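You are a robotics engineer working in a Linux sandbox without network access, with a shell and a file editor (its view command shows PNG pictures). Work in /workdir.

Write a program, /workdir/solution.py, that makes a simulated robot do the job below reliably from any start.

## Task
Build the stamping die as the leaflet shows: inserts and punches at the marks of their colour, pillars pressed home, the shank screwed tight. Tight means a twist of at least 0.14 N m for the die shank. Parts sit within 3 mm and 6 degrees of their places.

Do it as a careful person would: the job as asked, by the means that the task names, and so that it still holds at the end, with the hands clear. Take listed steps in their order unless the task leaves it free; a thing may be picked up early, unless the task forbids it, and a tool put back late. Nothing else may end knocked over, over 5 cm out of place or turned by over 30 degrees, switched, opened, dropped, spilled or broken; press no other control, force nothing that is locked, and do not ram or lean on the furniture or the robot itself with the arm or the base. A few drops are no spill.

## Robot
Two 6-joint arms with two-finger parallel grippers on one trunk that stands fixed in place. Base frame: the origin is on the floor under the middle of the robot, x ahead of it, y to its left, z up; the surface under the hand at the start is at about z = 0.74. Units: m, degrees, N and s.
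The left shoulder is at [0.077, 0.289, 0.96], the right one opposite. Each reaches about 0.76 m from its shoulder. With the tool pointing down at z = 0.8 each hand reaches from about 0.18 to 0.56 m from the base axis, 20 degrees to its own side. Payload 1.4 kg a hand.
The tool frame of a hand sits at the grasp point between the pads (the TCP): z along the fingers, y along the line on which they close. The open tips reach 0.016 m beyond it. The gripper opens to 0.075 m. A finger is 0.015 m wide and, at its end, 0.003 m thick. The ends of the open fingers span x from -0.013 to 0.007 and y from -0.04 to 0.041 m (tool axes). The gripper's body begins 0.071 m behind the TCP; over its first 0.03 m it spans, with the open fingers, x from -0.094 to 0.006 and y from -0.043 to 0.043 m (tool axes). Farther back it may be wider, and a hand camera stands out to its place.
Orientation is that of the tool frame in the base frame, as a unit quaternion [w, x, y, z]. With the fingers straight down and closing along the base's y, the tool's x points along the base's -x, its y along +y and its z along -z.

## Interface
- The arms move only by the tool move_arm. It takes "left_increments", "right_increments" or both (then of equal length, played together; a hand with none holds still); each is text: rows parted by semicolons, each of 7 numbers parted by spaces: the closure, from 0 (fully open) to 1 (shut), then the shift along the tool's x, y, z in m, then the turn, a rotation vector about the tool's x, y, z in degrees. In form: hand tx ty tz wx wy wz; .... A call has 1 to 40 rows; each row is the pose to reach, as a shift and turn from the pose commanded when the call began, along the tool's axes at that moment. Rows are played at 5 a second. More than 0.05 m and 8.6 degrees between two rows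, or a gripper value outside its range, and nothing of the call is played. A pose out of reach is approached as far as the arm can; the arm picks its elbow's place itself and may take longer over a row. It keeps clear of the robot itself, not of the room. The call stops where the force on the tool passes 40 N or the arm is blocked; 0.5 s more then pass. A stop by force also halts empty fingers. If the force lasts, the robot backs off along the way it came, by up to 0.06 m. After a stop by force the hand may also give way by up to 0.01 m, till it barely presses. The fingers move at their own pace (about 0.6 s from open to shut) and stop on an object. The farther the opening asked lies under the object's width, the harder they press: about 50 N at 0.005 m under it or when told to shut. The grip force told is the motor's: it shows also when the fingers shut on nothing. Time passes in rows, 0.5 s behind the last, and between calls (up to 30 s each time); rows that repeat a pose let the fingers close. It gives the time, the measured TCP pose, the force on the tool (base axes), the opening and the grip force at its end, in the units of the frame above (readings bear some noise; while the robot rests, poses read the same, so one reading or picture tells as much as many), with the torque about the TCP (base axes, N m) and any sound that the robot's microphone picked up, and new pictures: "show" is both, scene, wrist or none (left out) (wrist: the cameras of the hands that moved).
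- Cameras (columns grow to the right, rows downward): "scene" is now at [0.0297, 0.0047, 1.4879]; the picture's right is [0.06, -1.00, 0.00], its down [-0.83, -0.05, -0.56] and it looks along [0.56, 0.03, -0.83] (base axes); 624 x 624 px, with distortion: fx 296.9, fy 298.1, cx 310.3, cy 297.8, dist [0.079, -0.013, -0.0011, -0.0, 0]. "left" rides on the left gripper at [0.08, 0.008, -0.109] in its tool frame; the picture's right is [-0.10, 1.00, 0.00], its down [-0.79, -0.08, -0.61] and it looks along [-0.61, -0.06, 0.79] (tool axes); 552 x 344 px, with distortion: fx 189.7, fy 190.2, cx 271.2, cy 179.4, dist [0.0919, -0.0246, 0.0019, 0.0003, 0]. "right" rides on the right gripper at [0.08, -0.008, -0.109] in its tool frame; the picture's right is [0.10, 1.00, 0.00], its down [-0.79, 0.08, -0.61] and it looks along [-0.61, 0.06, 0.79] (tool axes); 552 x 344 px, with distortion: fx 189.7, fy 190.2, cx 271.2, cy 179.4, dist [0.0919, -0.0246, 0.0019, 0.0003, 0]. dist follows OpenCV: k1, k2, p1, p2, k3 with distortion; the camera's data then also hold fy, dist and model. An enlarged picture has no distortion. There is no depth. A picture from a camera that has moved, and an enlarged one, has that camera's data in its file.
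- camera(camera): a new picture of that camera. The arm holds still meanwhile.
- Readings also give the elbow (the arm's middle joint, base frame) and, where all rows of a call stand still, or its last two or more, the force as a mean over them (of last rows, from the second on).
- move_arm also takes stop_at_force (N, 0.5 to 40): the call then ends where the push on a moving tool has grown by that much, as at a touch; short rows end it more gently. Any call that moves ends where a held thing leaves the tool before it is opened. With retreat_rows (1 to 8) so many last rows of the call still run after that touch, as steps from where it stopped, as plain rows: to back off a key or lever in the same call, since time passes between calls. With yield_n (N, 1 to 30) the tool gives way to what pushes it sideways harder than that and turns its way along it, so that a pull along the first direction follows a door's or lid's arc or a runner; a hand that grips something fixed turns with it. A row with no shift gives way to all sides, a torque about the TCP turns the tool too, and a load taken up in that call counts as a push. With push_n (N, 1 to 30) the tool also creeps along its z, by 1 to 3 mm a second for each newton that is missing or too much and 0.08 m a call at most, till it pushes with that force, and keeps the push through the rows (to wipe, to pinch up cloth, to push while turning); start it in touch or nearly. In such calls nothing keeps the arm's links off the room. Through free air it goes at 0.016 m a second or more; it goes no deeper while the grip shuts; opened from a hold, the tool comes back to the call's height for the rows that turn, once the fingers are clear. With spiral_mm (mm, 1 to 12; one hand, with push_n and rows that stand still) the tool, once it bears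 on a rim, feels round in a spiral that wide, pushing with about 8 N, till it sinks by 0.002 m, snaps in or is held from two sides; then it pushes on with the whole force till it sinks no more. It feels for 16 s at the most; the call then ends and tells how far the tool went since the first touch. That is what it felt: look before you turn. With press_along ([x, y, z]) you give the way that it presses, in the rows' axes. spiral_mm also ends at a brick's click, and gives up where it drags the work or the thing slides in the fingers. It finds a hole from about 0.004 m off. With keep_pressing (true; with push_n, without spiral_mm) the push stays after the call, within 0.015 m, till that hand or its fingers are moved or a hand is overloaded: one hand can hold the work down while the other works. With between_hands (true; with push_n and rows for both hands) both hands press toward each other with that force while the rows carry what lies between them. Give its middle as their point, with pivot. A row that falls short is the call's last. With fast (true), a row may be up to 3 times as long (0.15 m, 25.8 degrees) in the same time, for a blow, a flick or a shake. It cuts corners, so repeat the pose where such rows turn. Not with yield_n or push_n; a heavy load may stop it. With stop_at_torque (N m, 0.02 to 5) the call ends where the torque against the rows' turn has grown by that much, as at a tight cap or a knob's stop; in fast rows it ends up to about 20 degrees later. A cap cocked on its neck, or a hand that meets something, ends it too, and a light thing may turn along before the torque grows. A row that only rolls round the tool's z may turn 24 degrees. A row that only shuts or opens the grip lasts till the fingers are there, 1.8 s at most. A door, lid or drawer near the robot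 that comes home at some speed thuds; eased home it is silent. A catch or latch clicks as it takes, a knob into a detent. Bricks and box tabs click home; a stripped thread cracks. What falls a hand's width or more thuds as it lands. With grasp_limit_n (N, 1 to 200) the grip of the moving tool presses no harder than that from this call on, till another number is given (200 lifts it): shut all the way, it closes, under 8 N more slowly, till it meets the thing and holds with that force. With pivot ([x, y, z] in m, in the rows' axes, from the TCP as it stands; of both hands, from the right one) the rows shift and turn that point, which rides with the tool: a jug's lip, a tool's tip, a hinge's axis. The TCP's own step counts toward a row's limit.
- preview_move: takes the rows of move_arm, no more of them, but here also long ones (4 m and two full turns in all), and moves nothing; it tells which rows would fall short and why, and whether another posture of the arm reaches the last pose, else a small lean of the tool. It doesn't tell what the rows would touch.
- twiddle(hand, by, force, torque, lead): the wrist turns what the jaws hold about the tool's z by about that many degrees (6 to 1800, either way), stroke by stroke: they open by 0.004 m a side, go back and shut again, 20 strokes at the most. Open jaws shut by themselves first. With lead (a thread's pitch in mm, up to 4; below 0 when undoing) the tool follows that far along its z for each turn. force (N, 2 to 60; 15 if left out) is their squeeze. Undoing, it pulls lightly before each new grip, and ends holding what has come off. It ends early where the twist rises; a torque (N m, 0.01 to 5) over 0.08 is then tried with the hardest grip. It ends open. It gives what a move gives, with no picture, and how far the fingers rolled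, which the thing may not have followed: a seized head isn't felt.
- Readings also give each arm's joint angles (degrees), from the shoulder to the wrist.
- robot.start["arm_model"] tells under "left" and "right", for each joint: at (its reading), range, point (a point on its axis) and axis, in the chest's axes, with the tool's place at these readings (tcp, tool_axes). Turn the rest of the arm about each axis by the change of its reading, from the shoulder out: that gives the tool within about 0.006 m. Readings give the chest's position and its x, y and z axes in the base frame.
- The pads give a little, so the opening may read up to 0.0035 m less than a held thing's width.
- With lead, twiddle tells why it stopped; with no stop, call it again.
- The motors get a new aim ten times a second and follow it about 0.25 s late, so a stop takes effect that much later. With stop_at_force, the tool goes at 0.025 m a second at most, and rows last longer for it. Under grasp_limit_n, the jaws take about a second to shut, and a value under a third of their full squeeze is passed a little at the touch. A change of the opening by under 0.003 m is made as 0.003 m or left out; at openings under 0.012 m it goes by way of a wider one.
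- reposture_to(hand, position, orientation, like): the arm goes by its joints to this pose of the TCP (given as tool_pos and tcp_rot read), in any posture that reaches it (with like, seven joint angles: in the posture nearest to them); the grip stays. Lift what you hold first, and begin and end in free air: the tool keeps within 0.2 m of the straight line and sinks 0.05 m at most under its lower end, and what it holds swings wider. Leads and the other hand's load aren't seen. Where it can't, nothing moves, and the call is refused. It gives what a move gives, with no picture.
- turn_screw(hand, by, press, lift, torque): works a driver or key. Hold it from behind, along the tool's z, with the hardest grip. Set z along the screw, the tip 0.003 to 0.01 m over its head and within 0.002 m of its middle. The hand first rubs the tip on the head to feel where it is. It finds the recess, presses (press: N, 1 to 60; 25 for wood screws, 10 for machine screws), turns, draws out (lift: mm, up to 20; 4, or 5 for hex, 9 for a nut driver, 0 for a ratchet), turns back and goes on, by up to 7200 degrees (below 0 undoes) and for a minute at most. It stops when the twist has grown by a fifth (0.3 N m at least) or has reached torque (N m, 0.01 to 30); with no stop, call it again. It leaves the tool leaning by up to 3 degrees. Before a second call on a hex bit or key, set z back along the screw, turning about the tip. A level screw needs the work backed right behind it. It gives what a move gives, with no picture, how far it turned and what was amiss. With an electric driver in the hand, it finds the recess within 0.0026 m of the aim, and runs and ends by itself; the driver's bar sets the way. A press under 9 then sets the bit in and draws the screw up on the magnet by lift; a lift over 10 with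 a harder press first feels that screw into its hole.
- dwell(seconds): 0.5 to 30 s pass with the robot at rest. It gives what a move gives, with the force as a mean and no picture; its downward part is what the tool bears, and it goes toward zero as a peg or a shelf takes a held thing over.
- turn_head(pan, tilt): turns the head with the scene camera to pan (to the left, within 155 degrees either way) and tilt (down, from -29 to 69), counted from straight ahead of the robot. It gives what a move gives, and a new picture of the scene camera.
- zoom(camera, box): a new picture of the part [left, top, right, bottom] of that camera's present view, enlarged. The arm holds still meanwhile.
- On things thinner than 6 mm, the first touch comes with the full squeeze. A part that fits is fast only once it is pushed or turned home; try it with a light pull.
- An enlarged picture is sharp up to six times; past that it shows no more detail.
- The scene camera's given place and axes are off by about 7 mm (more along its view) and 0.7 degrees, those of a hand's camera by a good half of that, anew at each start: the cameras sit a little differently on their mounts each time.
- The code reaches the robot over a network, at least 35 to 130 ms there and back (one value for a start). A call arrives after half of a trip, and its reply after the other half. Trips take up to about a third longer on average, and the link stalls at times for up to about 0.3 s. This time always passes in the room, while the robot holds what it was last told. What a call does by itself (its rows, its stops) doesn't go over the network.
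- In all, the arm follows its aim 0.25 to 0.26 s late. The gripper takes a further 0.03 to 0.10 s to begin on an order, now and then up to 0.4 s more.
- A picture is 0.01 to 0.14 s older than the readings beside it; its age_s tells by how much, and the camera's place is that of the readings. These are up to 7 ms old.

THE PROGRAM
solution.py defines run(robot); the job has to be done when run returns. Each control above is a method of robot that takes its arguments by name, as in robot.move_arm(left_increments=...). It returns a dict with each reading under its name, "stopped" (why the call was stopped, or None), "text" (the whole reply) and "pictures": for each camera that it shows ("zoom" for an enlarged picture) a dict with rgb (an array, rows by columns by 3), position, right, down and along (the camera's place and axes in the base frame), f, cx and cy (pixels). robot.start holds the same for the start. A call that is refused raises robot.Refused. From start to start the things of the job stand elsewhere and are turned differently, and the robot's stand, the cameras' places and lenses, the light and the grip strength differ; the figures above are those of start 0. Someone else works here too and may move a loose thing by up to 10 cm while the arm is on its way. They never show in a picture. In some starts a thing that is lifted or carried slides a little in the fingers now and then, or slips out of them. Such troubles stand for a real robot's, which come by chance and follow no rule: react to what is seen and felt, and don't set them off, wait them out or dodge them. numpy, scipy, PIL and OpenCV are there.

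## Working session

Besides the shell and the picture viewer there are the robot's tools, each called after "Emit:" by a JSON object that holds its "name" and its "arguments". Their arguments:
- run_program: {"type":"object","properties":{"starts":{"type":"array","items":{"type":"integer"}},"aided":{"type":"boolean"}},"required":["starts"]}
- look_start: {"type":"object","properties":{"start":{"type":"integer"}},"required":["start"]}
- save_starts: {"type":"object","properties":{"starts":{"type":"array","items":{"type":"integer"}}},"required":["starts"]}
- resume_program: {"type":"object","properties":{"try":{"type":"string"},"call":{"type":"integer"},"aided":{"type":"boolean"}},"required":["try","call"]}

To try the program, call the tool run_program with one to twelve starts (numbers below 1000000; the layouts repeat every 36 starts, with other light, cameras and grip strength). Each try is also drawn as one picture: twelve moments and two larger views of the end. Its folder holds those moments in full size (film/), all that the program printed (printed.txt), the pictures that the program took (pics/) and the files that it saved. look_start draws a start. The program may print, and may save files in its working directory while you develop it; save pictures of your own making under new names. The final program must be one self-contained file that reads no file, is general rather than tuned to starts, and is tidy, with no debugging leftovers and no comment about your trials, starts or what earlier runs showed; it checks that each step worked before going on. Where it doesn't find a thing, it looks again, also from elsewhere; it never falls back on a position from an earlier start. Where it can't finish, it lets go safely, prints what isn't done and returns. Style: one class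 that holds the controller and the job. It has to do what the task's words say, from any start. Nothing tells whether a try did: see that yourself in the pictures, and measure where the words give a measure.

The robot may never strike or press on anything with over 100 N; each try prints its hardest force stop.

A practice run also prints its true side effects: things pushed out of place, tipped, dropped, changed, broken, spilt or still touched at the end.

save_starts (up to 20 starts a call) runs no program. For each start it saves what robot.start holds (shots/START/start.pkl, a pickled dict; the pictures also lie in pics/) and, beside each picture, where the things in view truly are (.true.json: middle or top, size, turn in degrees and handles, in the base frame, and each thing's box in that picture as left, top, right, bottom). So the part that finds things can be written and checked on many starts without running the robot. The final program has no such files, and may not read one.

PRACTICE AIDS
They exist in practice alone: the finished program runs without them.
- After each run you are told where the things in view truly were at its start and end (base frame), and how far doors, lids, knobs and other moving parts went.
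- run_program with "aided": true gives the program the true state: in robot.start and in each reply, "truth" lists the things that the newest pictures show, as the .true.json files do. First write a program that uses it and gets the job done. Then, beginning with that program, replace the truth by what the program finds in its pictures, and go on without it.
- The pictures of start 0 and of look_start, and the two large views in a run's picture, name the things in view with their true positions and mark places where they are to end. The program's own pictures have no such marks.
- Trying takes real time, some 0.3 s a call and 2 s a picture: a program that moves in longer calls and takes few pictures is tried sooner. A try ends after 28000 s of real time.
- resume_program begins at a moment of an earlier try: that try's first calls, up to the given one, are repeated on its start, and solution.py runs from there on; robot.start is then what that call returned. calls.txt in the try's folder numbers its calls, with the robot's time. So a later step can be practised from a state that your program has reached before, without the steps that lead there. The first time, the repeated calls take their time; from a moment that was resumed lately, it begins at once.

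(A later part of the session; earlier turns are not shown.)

View /workdir/runs/003_start0/pics/002_scene.png

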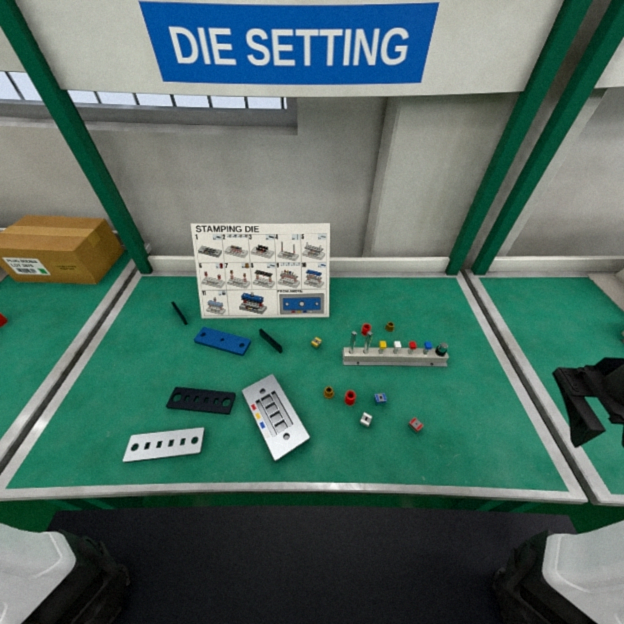

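View /workdir/runs/003_start0/pics/003_zoom.png

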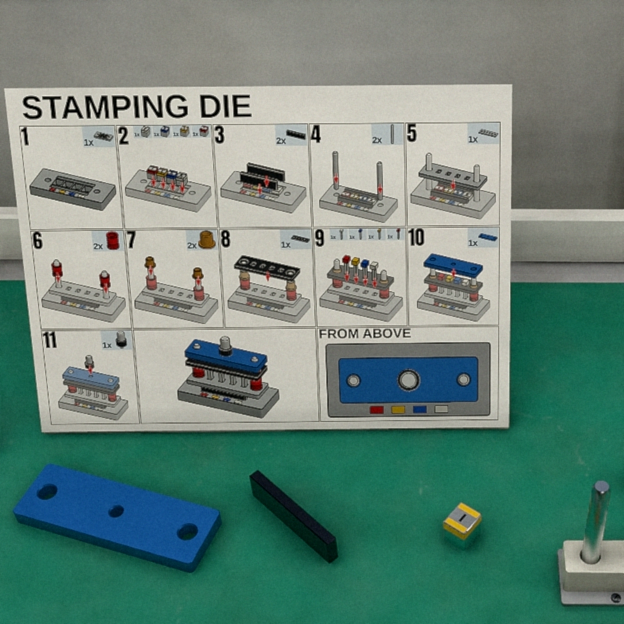

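View /workdir/runs/003_start0/pics/008_zoom.png

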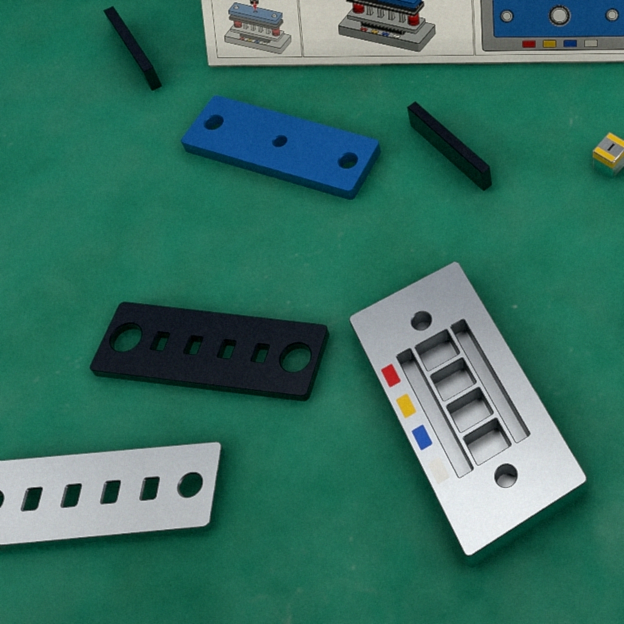

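View /workdir/runs/003_start0/pics/009_zoom.png

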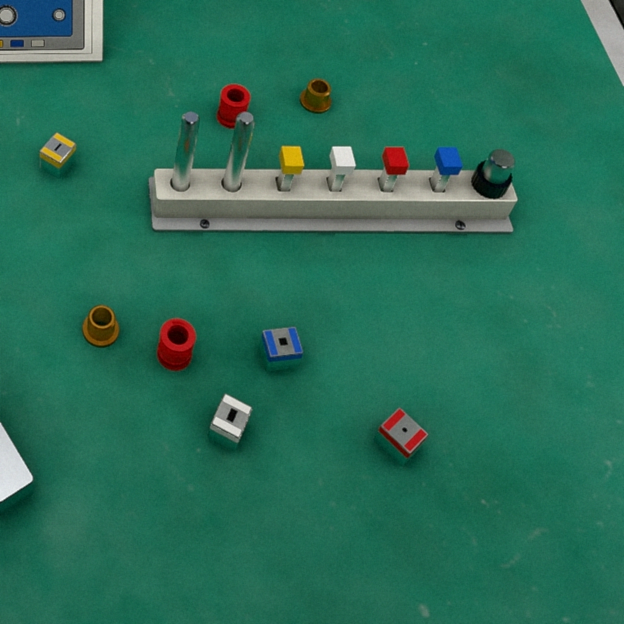

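View /workdir/runs/003_start0/film.png

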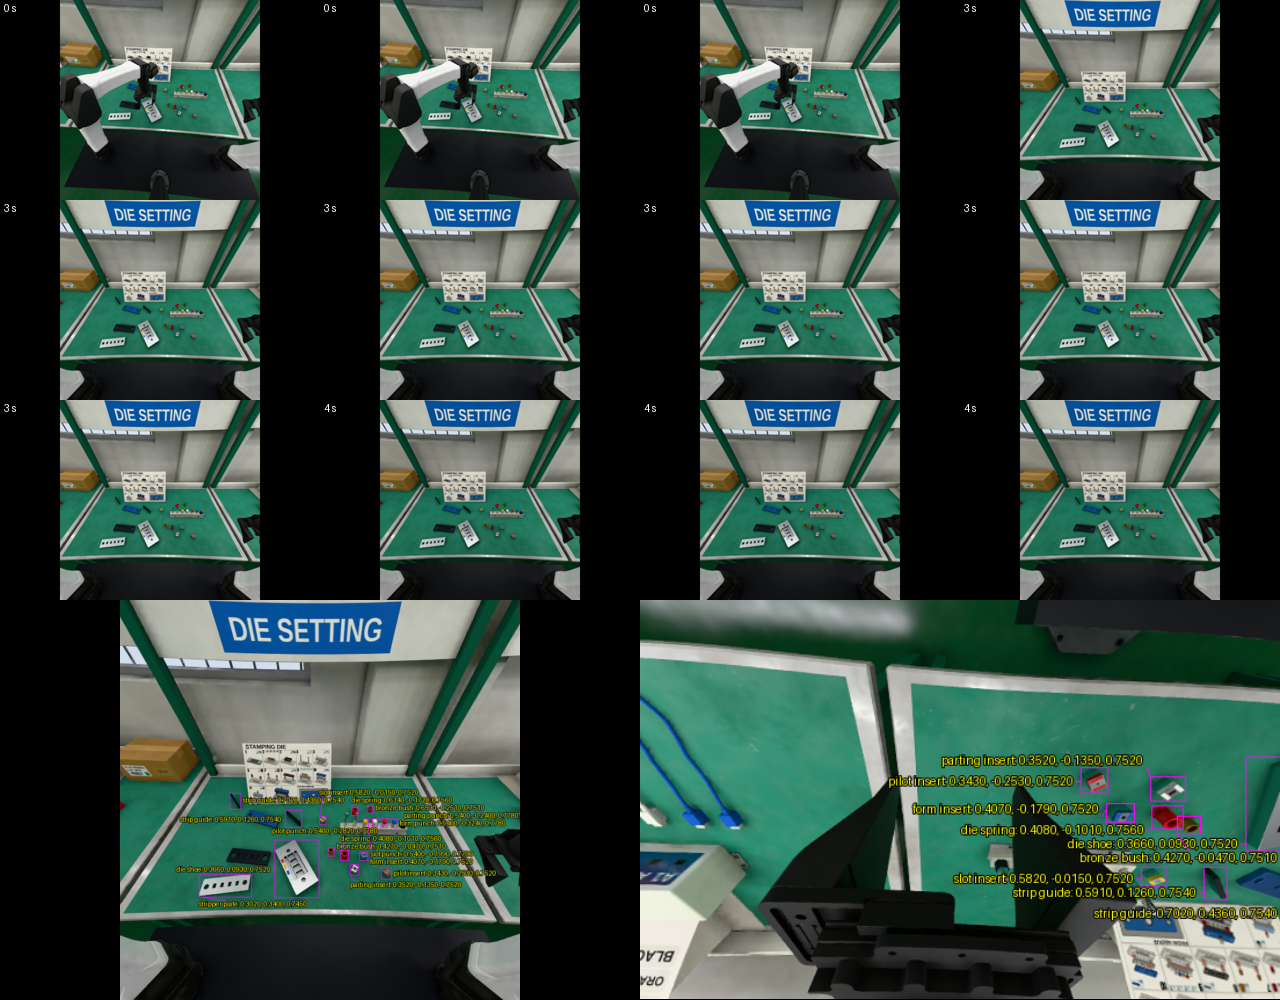

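View /workdir/runs/003_start0/pics/004_zoom.png

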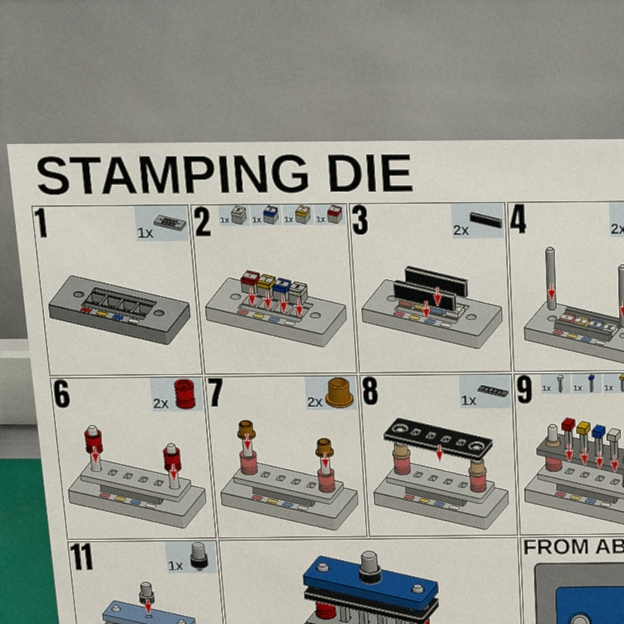

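View /workdir/runs/003_start0/pics/005_zoom.png

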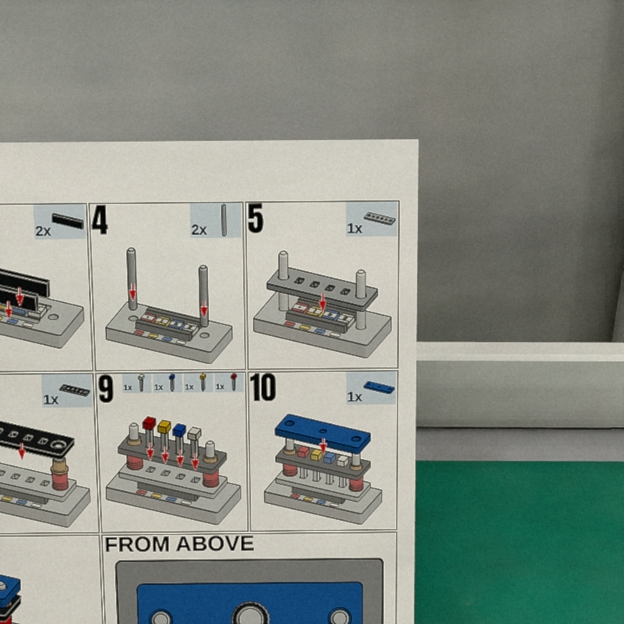

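View /workdir/runs/003_start0/pics/010_zoom.png

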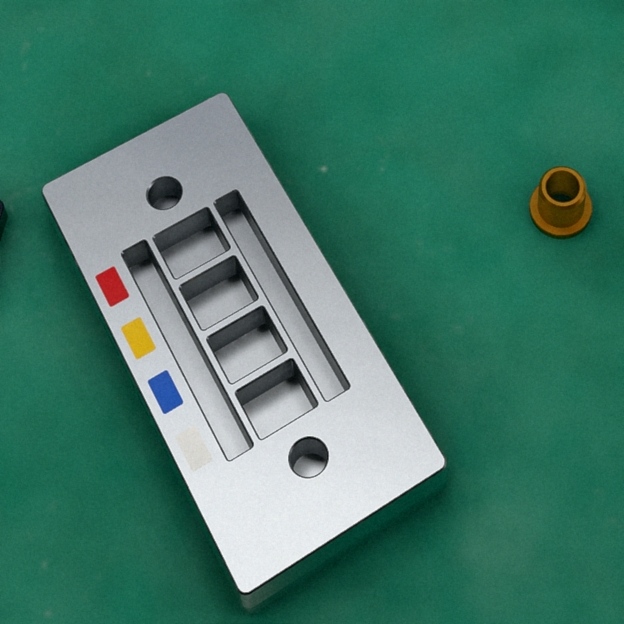

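View /workdir/runs/003_start0/pics/011_zoom.png

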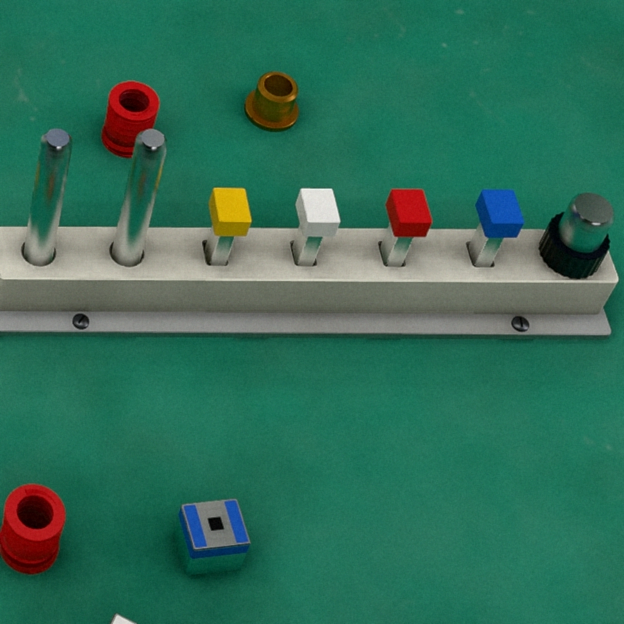

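```bash
cd /workdir; cat > lay.py <<'EOF'
import json,glob,pickle,numpy as np
for s in range(18):
    T={}
    L=[]
    for c in ('scene','left','right'):
        for t in json.load(open(f'shots/{s}/pics/000_{c}.true.json'))['things']:
            k=(t['name'],tuple(t['centre']))
            T[k]=t
    d=pickle.load(open(f'shots/{s}/start.pkl','rb'))
    print(s, d['chest position'], d['head pan, tilt'], '; '.join(f"{t['name'][:9]} {t['centre'][0]:.2f},{t['centre'][1]:.2f}"+(f",{t['centre'][2]:.3f},{t['yaw']:.0f}" if t['name'] in('die shoe','pilot punch') else (f",{t['yaw']:.0f}" if 'strip' in t['name'] else '')) for t in sorted(T.values(),key=lambda t:t['name'])))
names={}
for f in glob.glob('shots/*/pics/*.true.json'):
    for t in json.load(open(f))['things']:
        names.setdefault(t['name'],set()).add(tuple(t['size']))
print(names)
EOF
python3 lay.py
```

```text
0 [0.0, -0.0001, 0.96] [3.5, 55.8] bronze bu 0.43,-0.05; bronze bu 0.65,-0.25; die shoe 0.37,0.09,0.752,-148; die sprin 0.63,-0.17; die sprin 0.41,-0.10; form inse 0.41,-0.18; form punc 0.54,-0.32; parting i 0.35,-0.14; parting p 0.54,-0.24; pilot ins 0.34,-0.25; pilot pun 0.54,-0.28,0.778,-90; slot inse 0.58,-0.01; slot punc 0.54,-0.20; strip gui 0.70,0.44,39; strip gui 0.59,0.13,46; stripper  0.30,0.34,-85
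1 [-0.0001, -0.0001, 0.9601] [19.2, 68.8] bronze bu 0.42,-0.21; bronze bu 0.31,-0.10; die shoe 0.32,0.27,0.752,-132; die sprin 0.41,-0.08; die sprin 0.56,-0.05; form inse 0.56,-0.13; form punc 0.49,-0.17; parting i 0.41,0.04; parting p 0.49,-0.09; pilot ins 0.28,0.01; pilot pun 0.49,-0.13,0.778,-90; slot inse 0.30,0.08; slot punc 0.49,-0.05; strip gui 0.66,0.49,152; strip gui 0.48,0.23,100; stripper  0.25,0.51,-75
2 [-0.0001, 0.0002, 0.9601] [-5.3, 66.4] bronze bu 0.53,-0.49; bronze bu 0.36,-0.23; die shoe 0.39,-0.09,0.752,-152; die sprin 0.21,-0.10; die sprin 0.19,-0.38; form inse 0.29,-0.29; form punc 0.44,-0.42; parting i 0.24,-0.31; parting p 0.44,-0.34; pilot ins 0.29,-0.34; pilot pun 0.44,-0.38,0.778,-90; slot inse 0.17,-0.19; slot punc 0.44,-0.30; strip gui 0.37,0.33,21; strip gui 0.52,0.38,35; stripper  0.21,0.16,72
3 [0.0001, -0.0001, 0.96] [4.1, 63.0] bronze bu 0.62,-0.34; bronze bu 0.24,-0.37; die shoe 0.45,-0.01,0.752,-83; die sprin 0.63,-0.23; die sprin 0.28,-0.05; form inse 0.29,-0.31; form punc 0.49,-0.37; parting i 0.42,-0.22; parting p 0.49,-0.29; pilot ins 0.27,-0.19; pilot pun 0.49,-0.33,0.778,-90; slot inse 0.39,-0.16; slot punc 0.49,-0.25; strip gui 0.45,0.17,155; strip gui 0.58,0.36,50; stripper  0.30,0.11,-64
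4 [-0.0001, -0.0001, 0.96] [1.6, 63.5] bronze bu 0.41,-0.41; bronze bu 0.23,-0.11; die shoe 0.37,0.08,0.752,172; die sprin 0.39,-0.23; die sprin 0.43,-0.05; form inse 0.43,-0.14; form punc 0.49,-0.27; parting i 0.29,-0.14; parting p 0.49,-0.19; pilot ins 0.27,-0.26; pilot pun 0.49,-0.23,0.778,-90; slot inse 0.27,-0.01; slot punc 0.49,-0.15; strip gui 0.36,0.43,163; strip gui 0.57,0.17,115; stripper  0.23,0.28,-99
5 [0.0001, 0.0001, 0.9601] [-0.5, 62.8] bronze bu 0.46,-0.07; bronze bu 0.26,-0.39; die shoe 0.28,0.07,0.752,92; die sprin 0.39,-0.10; die sprin 0.53,-0.48; form inse 0.57,-0.33; form punc 0.49,-0.37; parting i 0.35,-0.24; parting p 0.49,-0.29; pilot ins 0.30,-0.27; pilot pun 0.49,-0.33,0.778,-90; slot inse 0.30,-0.08; slot punc 0.49,-0.25; strip gui 0.53,0.33,-126; strip gui 0.54,0.48,20; stripper  0.29,0.32,96
6 [-0.0001, 0.0, 0.96] [14.0, 62.3] bronze bu 0.34,-0.06; bronze bu 0.45,-0.35; die shoe 0.32,0.21,0.752,124; die sprin 0.23,0.07; die sprin 0.30,-0.28; form inse 0.37,-0.11; form punc 0.49,-0.22; parting i 0.40,-0.01; parting p 0.49,-0.14; pilot ins 0.30,-0.17; pilot pun 0.49,-0.18,0.778,-90; slot inse 0.47,0.12; slot punc 0.49,-0.10; strip gui 0.66,0.50,-124; strip gui 0.53,0.14,-78; stripper  0.25,0.49,-86
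7 [-0.0, -0.0, 0.9602] [16.8, 60.2] bronze bu 0.47,0.24; bronze bu 0.25,-0.07; die shoe 0.32,0.21,0.752,-49; die sprin 0.33,-0.08; die sprin 0.26,0.04; form inse 0.43,-0.20; form punc 0.49,-0.17; parting i 0.35,0.01; parting p 0.49,-0.09; pilot ins 0.33,-0.14; pilot pun 0.49,-0.13,0.778,-90; slot inse 0.43,0.02; slot punc 0.49,-0.05; strip gui 0.50,0.56,-124; strip gui 0.52,0.26,86; stripper  0.31,0.49,-82
8 [0.0, -0.0001, 0.9601] [16.8, 66.0] bronze bu 0.26,-0.14; bronze bu 0.58,-0.15; die shoe 0.31,0.15,0.752,173; die sprin 0.40,0.26; die sprin 0.25,-0.20; form inse 0.40,-0.03; form punc 0.49,-0.17; parting i 0.22,-0.02; parting p 0.49,-0.09; pilot ins 0.36,-0.11; pilot pun 0.49,-0.13,0.778,-90; slot inse 0.37,0.05; slot punc 0.49,-0.05; strip gui 0.55,0.46,-128; strip gui 0.46,0.63,159; stripper  0.27,0.58,-97
9 [0.0002, 0.0, 0.9601] [13.6, 64.6] bronze bu 0.66,-0.16; bronze bu 0.39,-0.08; die shoe 0.47,0.09,0.752,-25; die sprin 0.56,-0.07; die sprin 0.28,-0.11; form inse 0.23,-0.15; form punc 0.49,-0.27; parting i 0.40,-0.19; parting p 0.49,-0.19; pilot ins 0.41,-0.24; pilot pun 0.49,-0.23,0.778,-90; slot inse 0.32,0.03; slot punc 0.49,-0.15; strip gui 0.53,0.25,155; strip gui 0.22,0.19,121; stripper  0.23,0.36,-83
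10 [0.0001, -0.0, 0.9601] [19.7, 60.3] bronze bu 0.33,0.03; bronze bu 0.57,0.07; die shoe 0.33,0.19,0.752,90; die sprin 0.56,0.14; die sprin 0.60,0.02; form inse 0.38,-0.12; form punc 0.49,-0.17; parting i 0.40,-0.00; parting p 0.49,-0.09; pilot ins 0.32,-0.07; pilot pun 0.49,-0.13,0.778,-90; slot inse 0.42,0.12; slot punc 0.49,-0.05; strip gui 0.58,0.37,-100; strip gui 0.52,0.27,-40; stripper  0.33,0.49,96
11 [-0.0002, -0.0001, 0.96] [9.0, 58.2] bronze bu 0.63,-0.39; bronze bu 0.29,0.04; die shoe 0.51,0.19,0.752,-76; die sprin 0.38,0.11; die sprin 0.27,-0.16; form inse 0.41,-0.27; form punc 0.49,-0.27; parting i 0.40,-0.18; parting p 0.49,-0.19; pilot ins 0.22,-0.16; pilot pun 0.49,-0.23,0.778,-90; slot inse 0.40,-0.04; slot punc 0.49,-0.15; strip gui 0.52,0.52,11; strip gui 0.53,0.33,-10; stripper  0.22,0.37,-95
12 [-0.0, -0.0001, 0.9601] [12.0, 63.2] bronze bu 0.29,-0.05; bronze bu 0.36,-0.28; die shoe 0.41,0.11,0.752,-89; die sprin 0.26,0.12; die sprin 0.33,0.07; form inse 0.41,-0.28; form punc 0.49,-0.27; parting i 0.33,-0.13; parting p 0.49,-0.19; pilot ins 0.24,-0.12; pilot pun 0.49,-0.23,0.778,-90; slot inse 0.26,0.02; slot punc 0.49,-0.15; strip gui 0.26,0.23,-129; strip gui 0.55,0.32,-126; stripper  0.23,0.39,-104
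13 [0.0001, -0.0, 0.96] [11.0, 63.2] bronze bu 0.55,-0.33; bronze bu 0.41,0.07; die shoe 0.25,0.14,0.752,79; die sprin 0.49,0.17; die sprin 0.27,-0.20; form inse 0.38,-0.23; form punc 0.49,-0.22; parting i 0.31,0.01; parting p 0.49,-0.14; pilot ins 0.28,-0.13; pilot pun 0.49,-0.18,0.778,-90; slot inse 0.34,-0.08; slot punc 0.49,-0.10; strip gui 0.35,0.53,-169; strip gui 0.55,0.55,-7; stripper  0.46,0.29,-16
14 [0.0002, 0.0001, 0.96] [4.7, 65.8] bronze bu 0.23,0.13; bronze bu 0.34,-0.09; die shoe 0.39,0.11,0.752,-85; die sprin 0.34,-0.35; die sprin 0.23,-0.37; form inse 0.25,-0.25; form punc 0.49,-0.27; parting i 0.27,-0.11; parting p 0.49,-0.19; pilot ins 0.40,-0.21; pilot pun 0.49,-0.23,0.778,-90; slot inse 0.28,0.00; slot punc 0.49,-0.15; strip gui 0.51,0.39,-106; strip gui 0.67,0.43,151; stripper  0.26,0.42,-100
15 [0.0, -0.0, 0.9601] [7.1, 60.6] bronze bu 0.40,-0.11; bronze bu 0.65,-0.25; die shoe 0.49,0.17,0.752,173; die sprin 0.57,-0.05; die sprin 0.34,-0.21; form inse 0.44,-0.20; form punc 0.54,-0.32; parting i 0.46,-0.10; parting p 0.54,-0.24; pilot ins 0.33,-0.11; pilot pun 0.54,-0.28,0.778,-90; slot inse 0.47,-0.05; slot punc 0.54,-0.20; strip gui 0.63,0.48,-167; strip gui 0.40,0.06,-158; stripper  0.31,0.37,-68
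16 [-0.0001, 0.0, 0.9601] [7.1, 57.0] bronze bu 0.60,-0.46; bronze bu 0.69,-0.32; die shoe 0.40,0.07,0.752,127; die sprin 0.34,-0.24; die sprin 0.27,-0.19; form inse 0.47,-0.31; form punc 0.54,-0.32; parting i 0.37,-0.18; parting p 0.54,-0.24; pilot ins 0.47,-0.22; pilot pun 0.54,-0.28,0.778,-90; slot inse 0.56,-0.04; slot punc 0.54,-0.20; strip gui 0.28,0.22,165; strip gui 0.60,0.37,-69; stripper  0.41,0.42,94
17 [-0.0, -0.0001, 0.9599] [10.2, 62.1] bronze bu 0.72,-0.07; bronze bu 0.71,0.05; die shoe 0.52,0.15,0.752,15; die sprin 0.36,-0.25; die sprin 0.28,-0.12; form inse 0.45,-0.18; form punc 0.54,-0.17; parting i 0.39,0.02; parting p 0.54,-0.09; pilot ins 0.40,-0.07; pilot pun 0.54,-0.13,0.778,-90; slot inse 0.31,0.02; slot punc 0.54,-0.05; strip gui 0.49,0.31,-129; strip gui 0.38,0.15,83; stripper  0.38,0.40,-112
{'die shoe': {(0.196, 0.092, 0.024)}, 'strip guide': {(0.1, 0.01, 0.028)}, 'die spring': {(0.026, 0.026, 0.032)}, 'bronze bush': {(0.028, 0.028, 0.022)}, 'pilot insert': {(0.021, 0.025, 0.025)}, 'pilot punch': {(0.015, 0.019, 0.067)}, 'slot insert': {(0.021, 0.025, 0.025)}, 'slot punch': {(0.015, 0.019, 0.067)}, 'form insert': {(0.021, 0.025, 0.025)}, 'form punch': {(0.015, 0.019, 0.067)}, 'parting insert': {(0.021, 0.025, 0.025)}, 'parting punch': {(0.015, 0.019, 0.067)}, 'stripper plate': {(0.166, 0.056, 0.01)}}
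```

```bash
cd /workdir
cat > solution.py <<'EOF'
import numpy as np, json, pickle, os, sys, time
from scipy.spatial.transform import Rotation as Ro
def quat(R):
    q=Ro.from_matrix(R).as_quat(); return [q[3],q[0],q[1],q[2]]
def down(yaw,tilt=0):
    return Ro.from_euler('z',yaw,degrees=True).as_matrix()@Ro.from_euler('y',-tilt,degrees=True).as_matrix()@np.diag([-1,1,-1.])
def run(robot):
    print(os.getcwd(), __file__, os.path.exists('/workdir/lay.py'))
    log=[]
    def rec(tag,r):
        d={k:v for k,v in r.items() if k not in('pictures','truth')}
        d['tag']=tag
        d['pictures']={c:{k:v for k,v in p.items() if k!='rgb'} for c,p in r.get('pictures',{}).items()}
        log.append(d); return r
    t=time.time()
    r=rec('rep',robot.reposture_to(hand='left',position=[0.34,0.10,0.84],orientation=quat(down(-58))))
    print(r['text'])
    r=rec('cam',robot.camera(camera='left')); print(r['text'],r.keys())
    r=rec('zoom',robot.zoom(camera='left',box=[130,40,420,260])); print(r['text'],r['pictures']['zoom']['rgb'].shape)
    def mv(rows,**k):
        r=rec(str(rows),robot.move_arm(left_increments=';'.join(' '.join(str(v) for v in row) for row in rows),**k))
        print(rows[-1],len(rows),r['time_s'],r['left_tool_pos'],r['left_tcp_rot'],r['left_contact_force'],r['left_joint angles'],r['left_opening'],r['stopped'])
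        return r
    for ax in (1,2,3):
        for s in (1,-1):
            for i in range(8):
                row=[0]*7; row[ax]=0.001*s*(-1 if ax==3 else 1)
                r=mv([row])
    print(r['text'])
    print(time.time()-t)
    for c in (0.25,0.5,0.75,1):
        r=mv([[c,0,0,0,0,0,0]],show='wrist')
        r=rec('zoom',robot.zoom(camera='left',box=[130,100,420,344]))
    print(r['text'])
    r=mv([[0,0,0,0,0,0,0]])
    r=rec('head',robot.turn_head(pan=10,tilt=60))
    r=rec('zoom',robot.zoom(camera='scene',box=[200,150,440,390]))
    print(robot.preview_move(left_increments='0 -0.1 0 0 0 0 0; 0 -0.2 0 0 0 0 0; 0 -0.3 0 0 0 0 0'))
    print(time.time()-t)
    pickle.dump(log,open('log.pkl','wb'))
EOF
```

```text
(no output)
```

Emit:
{"name": "run_program", "arguments": {"starts": [0]}}

```text
start 0: the program ran to its end; ended at 45 s after 63 calls; force stops 0; side effects: none; picture: runs/004_start0/film.png
truly, at the start (base frame, m): die shoe middle [0.366, 0.093, 0.752], turned -148.0 degrees; strip guide middle [0.702, 0.436, 0.754], turned 39.0 degrees; die spring middle [0.634, -0.172, 0.756], turned -119.0 degrees; bronze bush middle [0.427, -0.047, 0.751], turned 161.0 degrees; strip guide middle [0.591, 0.126, 0.754], turned 46.0 degrees; die spring middle [0.408, -0.101, 0.756], turned 20.0 degrees; bronze bush middle [0.653, -0.251, 0.751], turned -141.0 degrees; pilot insert middle [0.343, -0.253, 0.752], turned 129.0 degrees; pilot punch middle [0.54, -0.282, 0.778], turned -90.0 degrees; slot insert middle [0.582, -0.015, 0.752], turned 54.0 degrees; slot punch middle [0.54, -0.199, 0.779], turned -90.0 degrees; form insert middle [0.407, -0.179, 0.752], turned 7.0 degrees; form punch middle [0.54, -0.324, 0.778], turned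 -90.0 degrees; parting insert middle [0.352, -0.135, 0.752], turned -119.0 degrees; parting punch middle [0.54, -0.24, 0.778], turned -90.0 degrees; stripper plate middle [0.302, 0.34, 0.745], turned -85.0 degrees
truly, at the end (base frame, m): die shoe middle [0.366, 0.093, 0.752], turned -148.0 degrees; strip guide middle [0.702, 0.436, 0.754], turned 39.0 degrees; die spring middle [0.634, -0.172, 0.756], turned -119.0 degrees; bronze bush middle [0.427, -0.047, 0.751], turned 161.0 degrees; strip guide middle [0.591, 0.126, 0.754], turned 46.0 degrees; die spring middle [0.408, -0.101, 0.756], turned 20.0 degrees; bronze bush middle [0.653, -0.251, 0.751], turned -141.0 degrees; pilot insert middle [0.343, -0.253, 0.752], turned 129.0 degrees; pilot punch middle [0.54, -0.282, 0.778], turned -90.0 degrees; slot insert middle [0.582, -0.015, 0.752], turned 54.0 degrees; slot punch middle [0.54, -0.199, 0.779], turned -90.0 degrees; form insert middle [0.407, -0.179, 0.752], turned 7.0 degrees; form punch middle [0.54, -0.324, 0.778], turned -90.0 degrees; parting insert middle [0.352, -0.135, 0.752], turned -119.0 degrees; parting punch middle [0.54, -0.24, 0.778], turned -90.0 degrees; stripper plate middle [0.302, 0.34, 0.745], turned -85.0 degrees
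 [0.3404, 0.1003, 0.8435] [0.001, 0.484, 0.875, -0.002] [0.3, -0.3, 0.5] [37.9, 30.7, 0.0, 97.3, 51.9, 89.9, -20.0] 0.0749 None
[0, 0, 0, 0.001, 0, 0, 0] 1 37.5 [0.3409, 0.1, 0.8432] [0.002, 0.484, 0.875, -0.001] [0.3, 0.3, 0.9] [37.9, 30.7, 0.0, 97.3, 51.8, 89.9, -20.0] 0.0749 None
[0, 0, 0, 0.001, 0, 0, 0] 1 38.2 [0.341, 0.0997, 0.8425] [0.003, 0.484, 0.875, -0.002] [0.4, 0.7, 0.4] [37.9, 30.7, 0.0, 97.5, 51.5, 89.9, -20.0] 0.0749 None
time_s: 38.2
left_tool_pos: [0.341, 0.0997, 0.8425]
left_tcp_rot: [0.003, 0.484, 0.875, -0.002]
left_contact_force: [0.4, 0.7, 0.4]
left_torque: [0.03, 0.01, 0.01]
left_opening: 0.0749
left_gripper_force: 0.1
left_joint angles: [37.9, 30.7, 0.0, 97.5, 51.5, 89.9, -20.0]
left_elbow: [0.182, 0.205, 1.1869]
right_tool_pos: [0.2427, -0.4837, 0.961]
right_tcp_rot: [-0.001, 0.001, 1.0, -0.008]
right_contact_force: [0.3, 0.2, -0.7]
right_torque: [0.02, 0.01, -0.01]
right_opening: 0.0749
right_gripper_force: 0.1
right_joint angles: [-38.6, 4.0, 0.0, 104.8, 70.7, 90.8, -38.5]
right_elbow: [0.0901, -0.324, 1.2229]
left joints allow a turn about the tool's z of: [100.0, -140.0]
chest position: [0.0, -0.0001, 0.96]
chest axes: [[1.0, 0.0, 0.0], [0.0, 1.0, 0.0], [0.0, 0.0, 1.0]]
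head pan, tilt: [3.5, 55.8]
13.353736162185669
[0.25, 0, 0, 0, 0, 0, 0] 1 39.2 [0.3408, 0.0997, 0.8423] [0.003, 0.484, 0.875, 0.0] [-0.4, 0.6, -0.1] [38.0, 30.7, 0.0, 97.4, 51.5, 90.1, -19.9] 0.0559 None
[0.5, 0, 0, 0, 0, 0, 0] 1 40.2 [0.3407, 0.0999, 0.8421] [0.002, 0.483, 0.876, -0.001] [-0.5, 0.6, 0.3] [37.9, 30.8, 0.0, 97.4, 51.5, 89.9, -19.9] 0.0379 None
[0.75, 0, 0, 0, 0, 0, 0] 1 41.3 [0.3406, 0.0997, 0.8421] [0.002, 0.483, 0.875, 0.001] [-0.8, 0.9, 0.4] [38.0, 30.8, 0.0, 97.4, 51.5, 90.1, -19.8] 0.019 None
[1, 0, 0, 0, 0, 0, 0] 1 42.3 [0.3406, 0.0998, 0.8408] [0.002, 0.483, 0.875, 0.0] [0.8, -0.2, 0.2] [38.0, 30.9, 0.0, 97.4, 51.4, 90.0, -19.9] 0.0 None
1.48 times; it has an f, cx and cy of its own
[0, 0, 0, 0, 0, 0, 0] 1 43.6 [0.3408, 0.1, 0.8405] [0.001, 0.485, 0.875, -0.001] [0.4, 0.1, -0.2] [37.9, 30.9, 0.0, 97.5, 51.3, 90.0, -20.0] 0.0749 None
{'stopped': None, 'text': 'left hand would fall short: row 2, 3 (row 2: joint 4 at its end (1 is at the shoulder); short by 0.056 m and 0.0 degrees; no clear posture reaches the last pose from here)', 'left hand would fall short': 'row 2, 3 (row 2: joint 4 at its end (1 is at the shoulder); short by 0.056 m and 0.0 degrees; no clear posture reaches the last pose from here)', 'pictures': {}}
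19.308741807937622
```

```bash
cd /workdir; head -80 runs/004_start0/printed.txt | cut -c1-230; ls runs/004_start0 runs/004_start0/pics
```

```text
/workdir/runs/004_start0 solution.py True
time_s: 1.1
left_tool_pos: [0.3429, 0.0997, 0.8434]
left_tcp_rot: [0.007, 0.48, 0.877, -0.003]
left_contact_force: [1.0, -0.7, -0.5]
left_torque: [0.05, 0.01, 0.01]
left_opening: 0.0749
left_gripper_force: 0.0
left_joint angles: [37.7, 30.6, 0.0, 97.3, 51.4, 89.8, -19.8]
left_elbow: [0.182, 0.2059, 1.1871]
right_tool_pos: [0.2427, -0.4838, 0.961]
right_tcp_rot: [-0.001, 0.001, 1.0, -0.008]
right_contact_force: [-0.6, -0.6, 0.2]
right_torque: [0.01, 0.03, -0.01]
right_opening: 0.0749
right_gripper_force: 0.1
right_joint angles: [-38.6, 4.0, 0.0, 104.8, 70.7, 90.8, -38.5]
right_elbow: [0.0901, -0.324, 1.2229]
chest position: [0.0, -0.0001, 0.96]
chest axes: [[1.0, 0.0, 0.0], [0.0, 1.0, 0.0], [0.0, 0.0, 1.0]]
head pan, tilt: [3.5, 55.8]
taken dict_keys(['stopped', 'text', 'taken', 'pictures'])
1.63 times; it has an f, cx and cy of its own (347, 552, 3)
[0, 0.001, 0, 0, 0, 0, 0] 1 2.0 [0.3402, 0.1008, 0.8413] [0.003, 0.483, 0.876, -0.001] [1.4, -0.4, 0.4] [37.9, 30.6, 0.0, 98.0, 51.1, 89.9, -19.9] 0.0749 None
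[0, 0.001, 0, 0, 0, 0, 0] 1 2.8 [0.3393, 0.1021, 0.8406] [0.001, 0.483, 0.875, -0.002] [0.6, -0.4, -0.5] [37.8, 30.6, 0.0, 98.1, 51.2, 89.9, -20.0] 0.0749 None
[0, 0.001, 0, 0, 0, 0, 0] 1 3.5 [0.339, 0.1021, 0.8397] [0.0, 0.483, 0.875, -0.001] [0.6, -1.3, -1.0] [37.8, 30.6, 0.0, 98.3, 51.0, 89.9, -20.0] 0.0749 None
[0, 0.001, 0, 0, 0, 0, 0] 1 4.3 [0.3383, 0.1032, 0.839] [-0.001, 0.483, 0.875, -0.002] [-0.4, -1.6, -0.4] [37.7, 30.5, 0.0, 98.6, 50.9, 89.9, -20.0] 0.0749 None
[0, 0.001, 0, 0, 0, 0, 0] 1 5.1 [0.3382, 0.1043, 0.8386] [-0.002, 0.483, 0.875, -0.001] [0.2, -0.8, 0.7] [37.6, 30.4, 0.0, 98.8, 50.9, 89.9, -20.2] 0.0749 None
[0, 0.001, 0, 0, 0, 0, 0] 1 5.8 [0.3373, 0.1049, 0.8386] [-0.002, 0.483, 0.875, -0.001] [0.3, -0.3, -0.7] [37.7, 30.3, 0.0, 99.1, 50.8, 89.9, -20.2] 0.0749 None
[0, 0.001, 0, 0, 0, 0, 0] 1 6.6 [0.3365, 0.1053, 0.8382] [-0.002, 0.483, 0.875, -0.001] [0.1, -0.8, -0.2] [37.6, 30.2, 0.0, 99.4, 50.6, 89.9, -20.2] 0.0749 None
[0, 0.001, 0, 0, 0, 0, 0] 1 7.4 [0.3361, 0.1061, 0.839] [-0.001, 0.484, 0.875, -0.001] [0.3, -0.5, -1.0] [37.6, 29.9, 0.0, 99.6, 50.6, 89.9, -20.3] 0.0749 None
[0, -0.001, 0, 0, 0, 0, 0] 1 8.1 [0.3359, 0.106, 0.8389] [-0.001, 0.484, 0.875, -0.001] [-0.4, 0.2, 0.3] [37.6, 30.0, 0.0, 99.6, 50.7, 89.9, -20.3] 0.0749 None
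[0, -0.001, 0, 0, 0, 0, 0] 1 8.9 [0.3361, 0.1061, 0.839] [-0.001, 0.484, 0.875, -0.001] [-0.2, -0.9, -0.5] [37.6, 29.9, 0.0, 99.6, 50.6, 89.9, -20.3] 0.0749 None
[0, -0.001, 0, 0, 0, 0, 0] 1 9.7 [0.3367, 0.1054, 0.8397] [0.0, 0.484, 0.875, -0.001] [-0.2, 0.2, -0.3] [37.6, 30.0, 0.0, 99.4, 50.7, 89.9, -20.3] 0.0749 None
[0, -0.001, 0, 0, 0, 0, 0] 1 10.4 [0.3372, 0.1042, 0.84] [0.001, 0.485, 0.875, -0.002] [-0.8, -0.8, 0.2] [37.8, 30.0, 0.0, 99.2, 50.7, 89.9, -20.3] 0.0749 None
[0, -0.001, 0, 0, 0, 0, 0] 1 11.2 [0.3379, 0.1032, 0.8402] [0.002, 0.485, 0.875, -0.001] [0.1, 0.4, 0.5] [37.8, 30.0, 0.0, 99.0, 50.7, 89.9, -20.2] 0.0749 None
[0, -0.001, 0, 0, 0, 0, 0] 1 12.0 [0.3394, 0.1021, 0.8409] [0.003, 0.485, 0.875, -0.002] [-0.1, 1.2, 0.1] [37.8, 30.3, 0.0, 98.5, 50.9, 89.9, -20.2] 0.0749 None
[0, -0.001, 0, 0, 0, 0, 0] 1 12.8 [0.3398, 0.1018, 0.8407] [0.003, 0.485, 0.875, -0.002] [-0.1, 0.5, 1.0] [37.8, 30.3, 0.0, 98.4, 50.9, 89.9, -20.2] 0.0749 None
[0, -0.001, 0, 0, 0, 0, 0] 1 13.5 [0.3401, 0.1014, 0.8408] [0.003, 0.485, 0.875, -0.002] [-0.4, -0.1, -0.5] [37.8, 30.5, 0.0, 98.2, 50.9, 89.9, -20.2] 0.0749 None
[0, 0, 0.001, 0, 0, 0, 0] 1 14.3 [0.3406, 0.1011, 0.8405] [0.003, 0.485, 0.875, -0.002] [-0.1, 0.7, -0.8] [37.8, 30.6, 0.0, 98.1, 50.9, 89.9, -20.2] 0.0749 None
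[0, 0, 0.001, 0, 0, 0, 0] 1 15.1 [0.3414, 0.1015, 0.8406] [0.003, 0.485, 0.875, -0.002] [-1.0, 1.3, -0.1] [37.7, 30.7, 0.0, 97.8, 51.1, 89.9, -20.3] 0.0749 None
[0, 0, 0.001, 0, 0, 0, 0] 1 15.8 [0.3424, 0.1014, 0.8413] [0.003, 0.484, 0.875, -0.002] [-0.7, 0.5, 0.9] [37.6, 30.8, 0.0, 97.6, 51.2, 89.9, -20.3] 0.0749 None
[0, 0, 0.001, 0, 0, 0, 0] 1 16.6 [0.3429, 0.1012, 0.8406] [0.003, 0.484, 0.875, -0.002] [-0.1, -0.3, -0.4] [37.6, 30.9, 0.0, 97.4, 51.2, 89.9, -20.3] 0.0749 None
[0, 0, 0.001, 0, 0, 0, 0] 1 17.4 [0.3436, 0.1019, 0.8407] [0.003, 0.485, 0.875, -0.002] [-1.6, 0.4, 0.0] [37.4, 31.0, 0.0, 97.4, 51.2, 89.9, -20.6] 0.0749 None
[0, 0, 0.001, 0, 0, 0, 0] 1 18.1 [0.3438, 0.1021, 0.8408] [0.003, 0.485, 0.875, -0.002] [0.0, -0.3, -0.3] [37.4, 30.9, 0.0, 97.4, 51.2, 89.9, -20.6] 0.0749 None
[0, 0, 0.001, 0, 0, 0, 0] 1 18.9 [0.3453, 0.1028, 0.8417] [0.004, 0.485, 0.875, -0.002] [-1.3, 0.2, 0.2] [37.2, 31.0, 0.0, 97.1, 51.5, 89.9, -20.8] 0.0749 None
[0, 0, 0.001, 0, 0, 0, 0] 1 19.7 [0.3458, 0.1033, 0.8416] [0.004, 0.485, 0.875, -0.002] [-1.2, 0.9, -0.7] [37.1, 31.0, 0.0, 97.1, 51.4, 89.9, -21.0] 0.0749 None
[0, 0, -0.001, 0, 0, 0, 0] 1 20.4 [0.3457, 0.1031, 0.8417] [0.004, 0.485, 0.875, -0.001] [-0.6, -0.1, -0.4] [37.1, 31.0, 0.0, 97.1, 51.4, 89.9, -20.9] 0.0749 None
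[0, 0, -0.001, 0, 0, 0, 0] 1 21.2 [0.3454, 0.1027, 0.8417] [0.004, 0.486, 0.874, -0.001] [-1.6, 0.2, 0.4] [37.2, 31.0, 0.0, 97.1, 51.4, 89.9, -20.9] 0.0749 None
[0, 0, -0.001, 0, 0, 0, 0] 1 22.0 [0.3452, 0.1024, 0.8417] [0.004, 0.486, 0.874, -0.001] [-0.4, 0.9, -0.8] [37.2, 31.0, 0.0, 97.1, 51.4, 89.9, -20.9] 0.0749 None
[0, 0, -0.001, 0, 0, 0, 0] 1 22.8 [0.3448, 0.1015, 0.8418] [0.005, 0.486, 0.874, -0.002] [1.4, -0.4, 0.3] [37.4, 31.0, 0.0, 97.1, 51.4, 89.9, -20.8] 0.0749 None
[0, 0, -0.001, 0, 0, 0, 0] 1 23.5 [0.3447, 0.1017, 0.8417] [0.004, 0.486, 0.874, -0.001] [0.4, 0.1, -0.5] [37.4, 31.0, 0.0, 97.1, 51.4, 89.9, -20.7] 0.0749 None
[0, 0, -0.001, 0, 0, 0, 0] 1 24.3 [0.3433, 0.1014, 0.8413] [0.003, 0.486, 0.874, -0.002] [-0.4, -0.2, -1.2] [37.5, 31.0, 0.0, 97.3, 51.3, 89.9, -20.6] 0.0749 None
[0, 0, -0.001, 0, 0, 0, 0] 1 25.1 [0.3423, 0.1006, 0.8407] [0.002, 0.485, 0.874, -0.001] [0.0, 0.5, 0.5] [37.7, 31.0, 0.0, 97.4, 51.3, 89.9, -20.4] 0.0749 None
[0, 0, -0.001, 0, 0, 0, 0] 1 25.8 [0.3406, 0.1, 0.8402] [0.001, 0.485, 0.875, -0.002] [-0.7, -0.7, -0.4] [37.9, 31.0, 0.0, 97.6, 51.2, 89.9, -20.1] 0.0749 None
[0, 0, 0, -0.001, 0, 0, 0] 1 26.6 [0.3404, 0.1002, 0.8403] [0.001, 0.485, 0.875, -0.002] [0.4, 0.4, 0.0] [37.9, 31.0, 0.0, 97.6, 51.3, 89.9, -20.1] 0.0749 None
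[0, 0, 0, -0.001, 0, 0, 0] 1 27.4 [0.3405, 0.1016, 0.8405] [-0.002, 0.484, 0.875, -0.001] [-1.0, 0.7, -0.1] [37.7, 31.0, 0.0, 97.5, 51.6, 89.9, -20.1] 0.0749 None
[0, 0, 0, -0.001, 0, 0, 0] 1 28.1 [0.34, 0.1007, 0.8404] [-0.001, 0.485, 0.875, -0.001] [0.5, -0.8, -0.5] [37.9, 31.0, 0.0, 97.6, 51.5, 89.9, -20.1] 0.0749 None
[0, 0, 0, -0.001, 0, 0, 0] 1 28.9 [0.34, 0.1013, 0.8412] [-0.002, 0.484, 0.875, -0.001] [-0.6, 0.6, -0.1] [37.9, 31.0, 0.0, 97.4, 51.8, 89.9, -20.1] 0.0749 None
[0, 0, 0, -0.001, 0, 0, 0] 1 29.7 [0.3392, 0.1009, 0.8417] [-0.003, 0.485, 0.875, -0.001] [-0.4, 0.1, -0.6] [37.9, 30.9, 0.0, 97.4, 51.9, 89.9, -20.0] 0.0749 None
[0, 0, 0, -0.001, 0, 0, 0] 1 30.4 [0.3394, 0.1016, 0.842] [-0.003, 0.484, 0.875, 0.0] [-0.5, -0.4, -0.4] [37.8, 30.9, 0.0, 97.3, 52.1, 89.9, -20.1] 0.0749 None
[0, 0, 0, -0.001, 0, 0, 0] 1 31.2 [0.3396, 0.1011, 0.8436] [-0.003, 0.484, 0.875, 0.0] [-0.4, 0.2, -0.7] [37.9, 30.8, 0.0, 97.1, 52.4, 89.9, -20.1] 0.0749 None
[0, 0, 0, -0.001, 0, 0, 0] 1 32.0 [0.34, 0.1009, 0.8448] [-0.003, 0.485, 0.875, 0.0] [-0.1, 1.2, -0.5] [37.9, 30.8, 0.0, 96.8, 52.7, 89.9, -20.1] 0.0749 None
[0, 0, 0, 0.001, 0, 0, 0] 1 32.8 [0.3404, 0.1007, 0.8455] [-0.002, 0.485, 0.875, -0.001] [0.0, -0.5, -0.2] [37.9, 30.6, 0.0, 96.8, 52.7, 89.9, -20.1] 0.0749 None
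[0, 0, 0, 0.001, 0, 0, 0] 1 33.5 [0.3404, 0.1006, 0.8454] [-0.002, 0.485, 0.875, -0.001] [-1.0, -0.2, -0.3] [37.9, 30.6, 0.0, 96.8, 52.6, 89.9, -20.1] 0.0749 None
[0, 0, 0, 0.001, 0, 0, 0] 1 34.3 [0.3408, 0.1003, 0.8452] [0.0, 0.485, 0.875, -0.001] [1.0, -0.2, 0.5] [37.9, 30.6, 0.0, 96.8, 52.5, 89.9, -20.1] 0.0749 None
[0, 0, 0, 0.001, 0, 0, 0] 1 35.1 [0.3407, 0.0999, 0.8447] [0.0, 0.485, 0.875, -0.001] [0.2, -0.4, 0.2] [37.9, 30.6, 0.0, 96.9, 52.3, 89.9, -20.0] 0.0749 None
[0, 0, 0, 0.001, 0, 0, 0] 1 35.9 [0.3401, 0.1008, 0.8433] [0.0, 0.484, 0.875, -0.001] [-2.3, 1.7, 0.1] [37.8, 30.7, 0.0, 97.3, 52.0, 89.9, -20.0] 0.0749 None
[0, 0, 0, 0.001, 0, 0, 0] 1 36.7 [0.3404, 0.1003, 0.8435] [0.001, 0.484, 0.875, -0.002] [0.3, -0.3, 0.5] [37.9, 30.7, 0.0, 97.3, 51.9, 89.9, -20.0] 0.0749 None
[0, 0, 0, 0.001, 0, 0, 0] 1 37.5 [0.3409, 0.1, 0.8432] [0.002, 0.484, 0.875, -0.001] [0.3, 0.3, 0.9] [37.9, 30.7, 0.0, 97.3, 51.8, 89.9, -20.0] 0.0749 None
[0, 0, 0, 0.001, 0, 0, 0] 1 38.2 [0.341, 0.0997, 0.8425] [0.003, 0.484, 0.875, -0.002] [0.4, 0.7, 0.4] [37.9, 30.7, 0.0, 97.5, 51.5, 89.9, -20.0] 0.0749 None
time_s: 38.2
left_tool_pos: [0.341, 0.0997, 0.8425]
left_tcp_rot: [0.003, 0.484, 0.875, -0.002]
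left_contact_force: [0.4, 0.7, 0.4]
left_torque: [0.03, 0.01, 0.01]
left_opening: 0.0749
left_gripper_force: 0.1
left_joint angles: [37.9, 30.7, 0.0, 97.5, 51.5, 89.9, -20.0]
left_elbow: [0.182, 0.205, 1.1869]
runs/004_start0:
calls.txt
film
film.png
log.pkl
pics
printed.txt
solution.py

runs/004_start0/pics:
000_left.json
000_left.png
000_right.json
000_right.png
000_scene.json
000_scene.png
002_left.json
002_left.png
003_zoom.json
003_zoom.png
059_left.json
059_left.png
060_zoom.json
060_zoom.png
061_left.json
061_left.png
062_zoom.json
062_zoom.png
063_left.json
063_left.png
064_zoom.json
064_zoom.png
065_left.json
065_left.png
066_zoom.json
066_zoom.png
069_scene.json
069_scene.png
070_zoom.json
070_zoom.png
```

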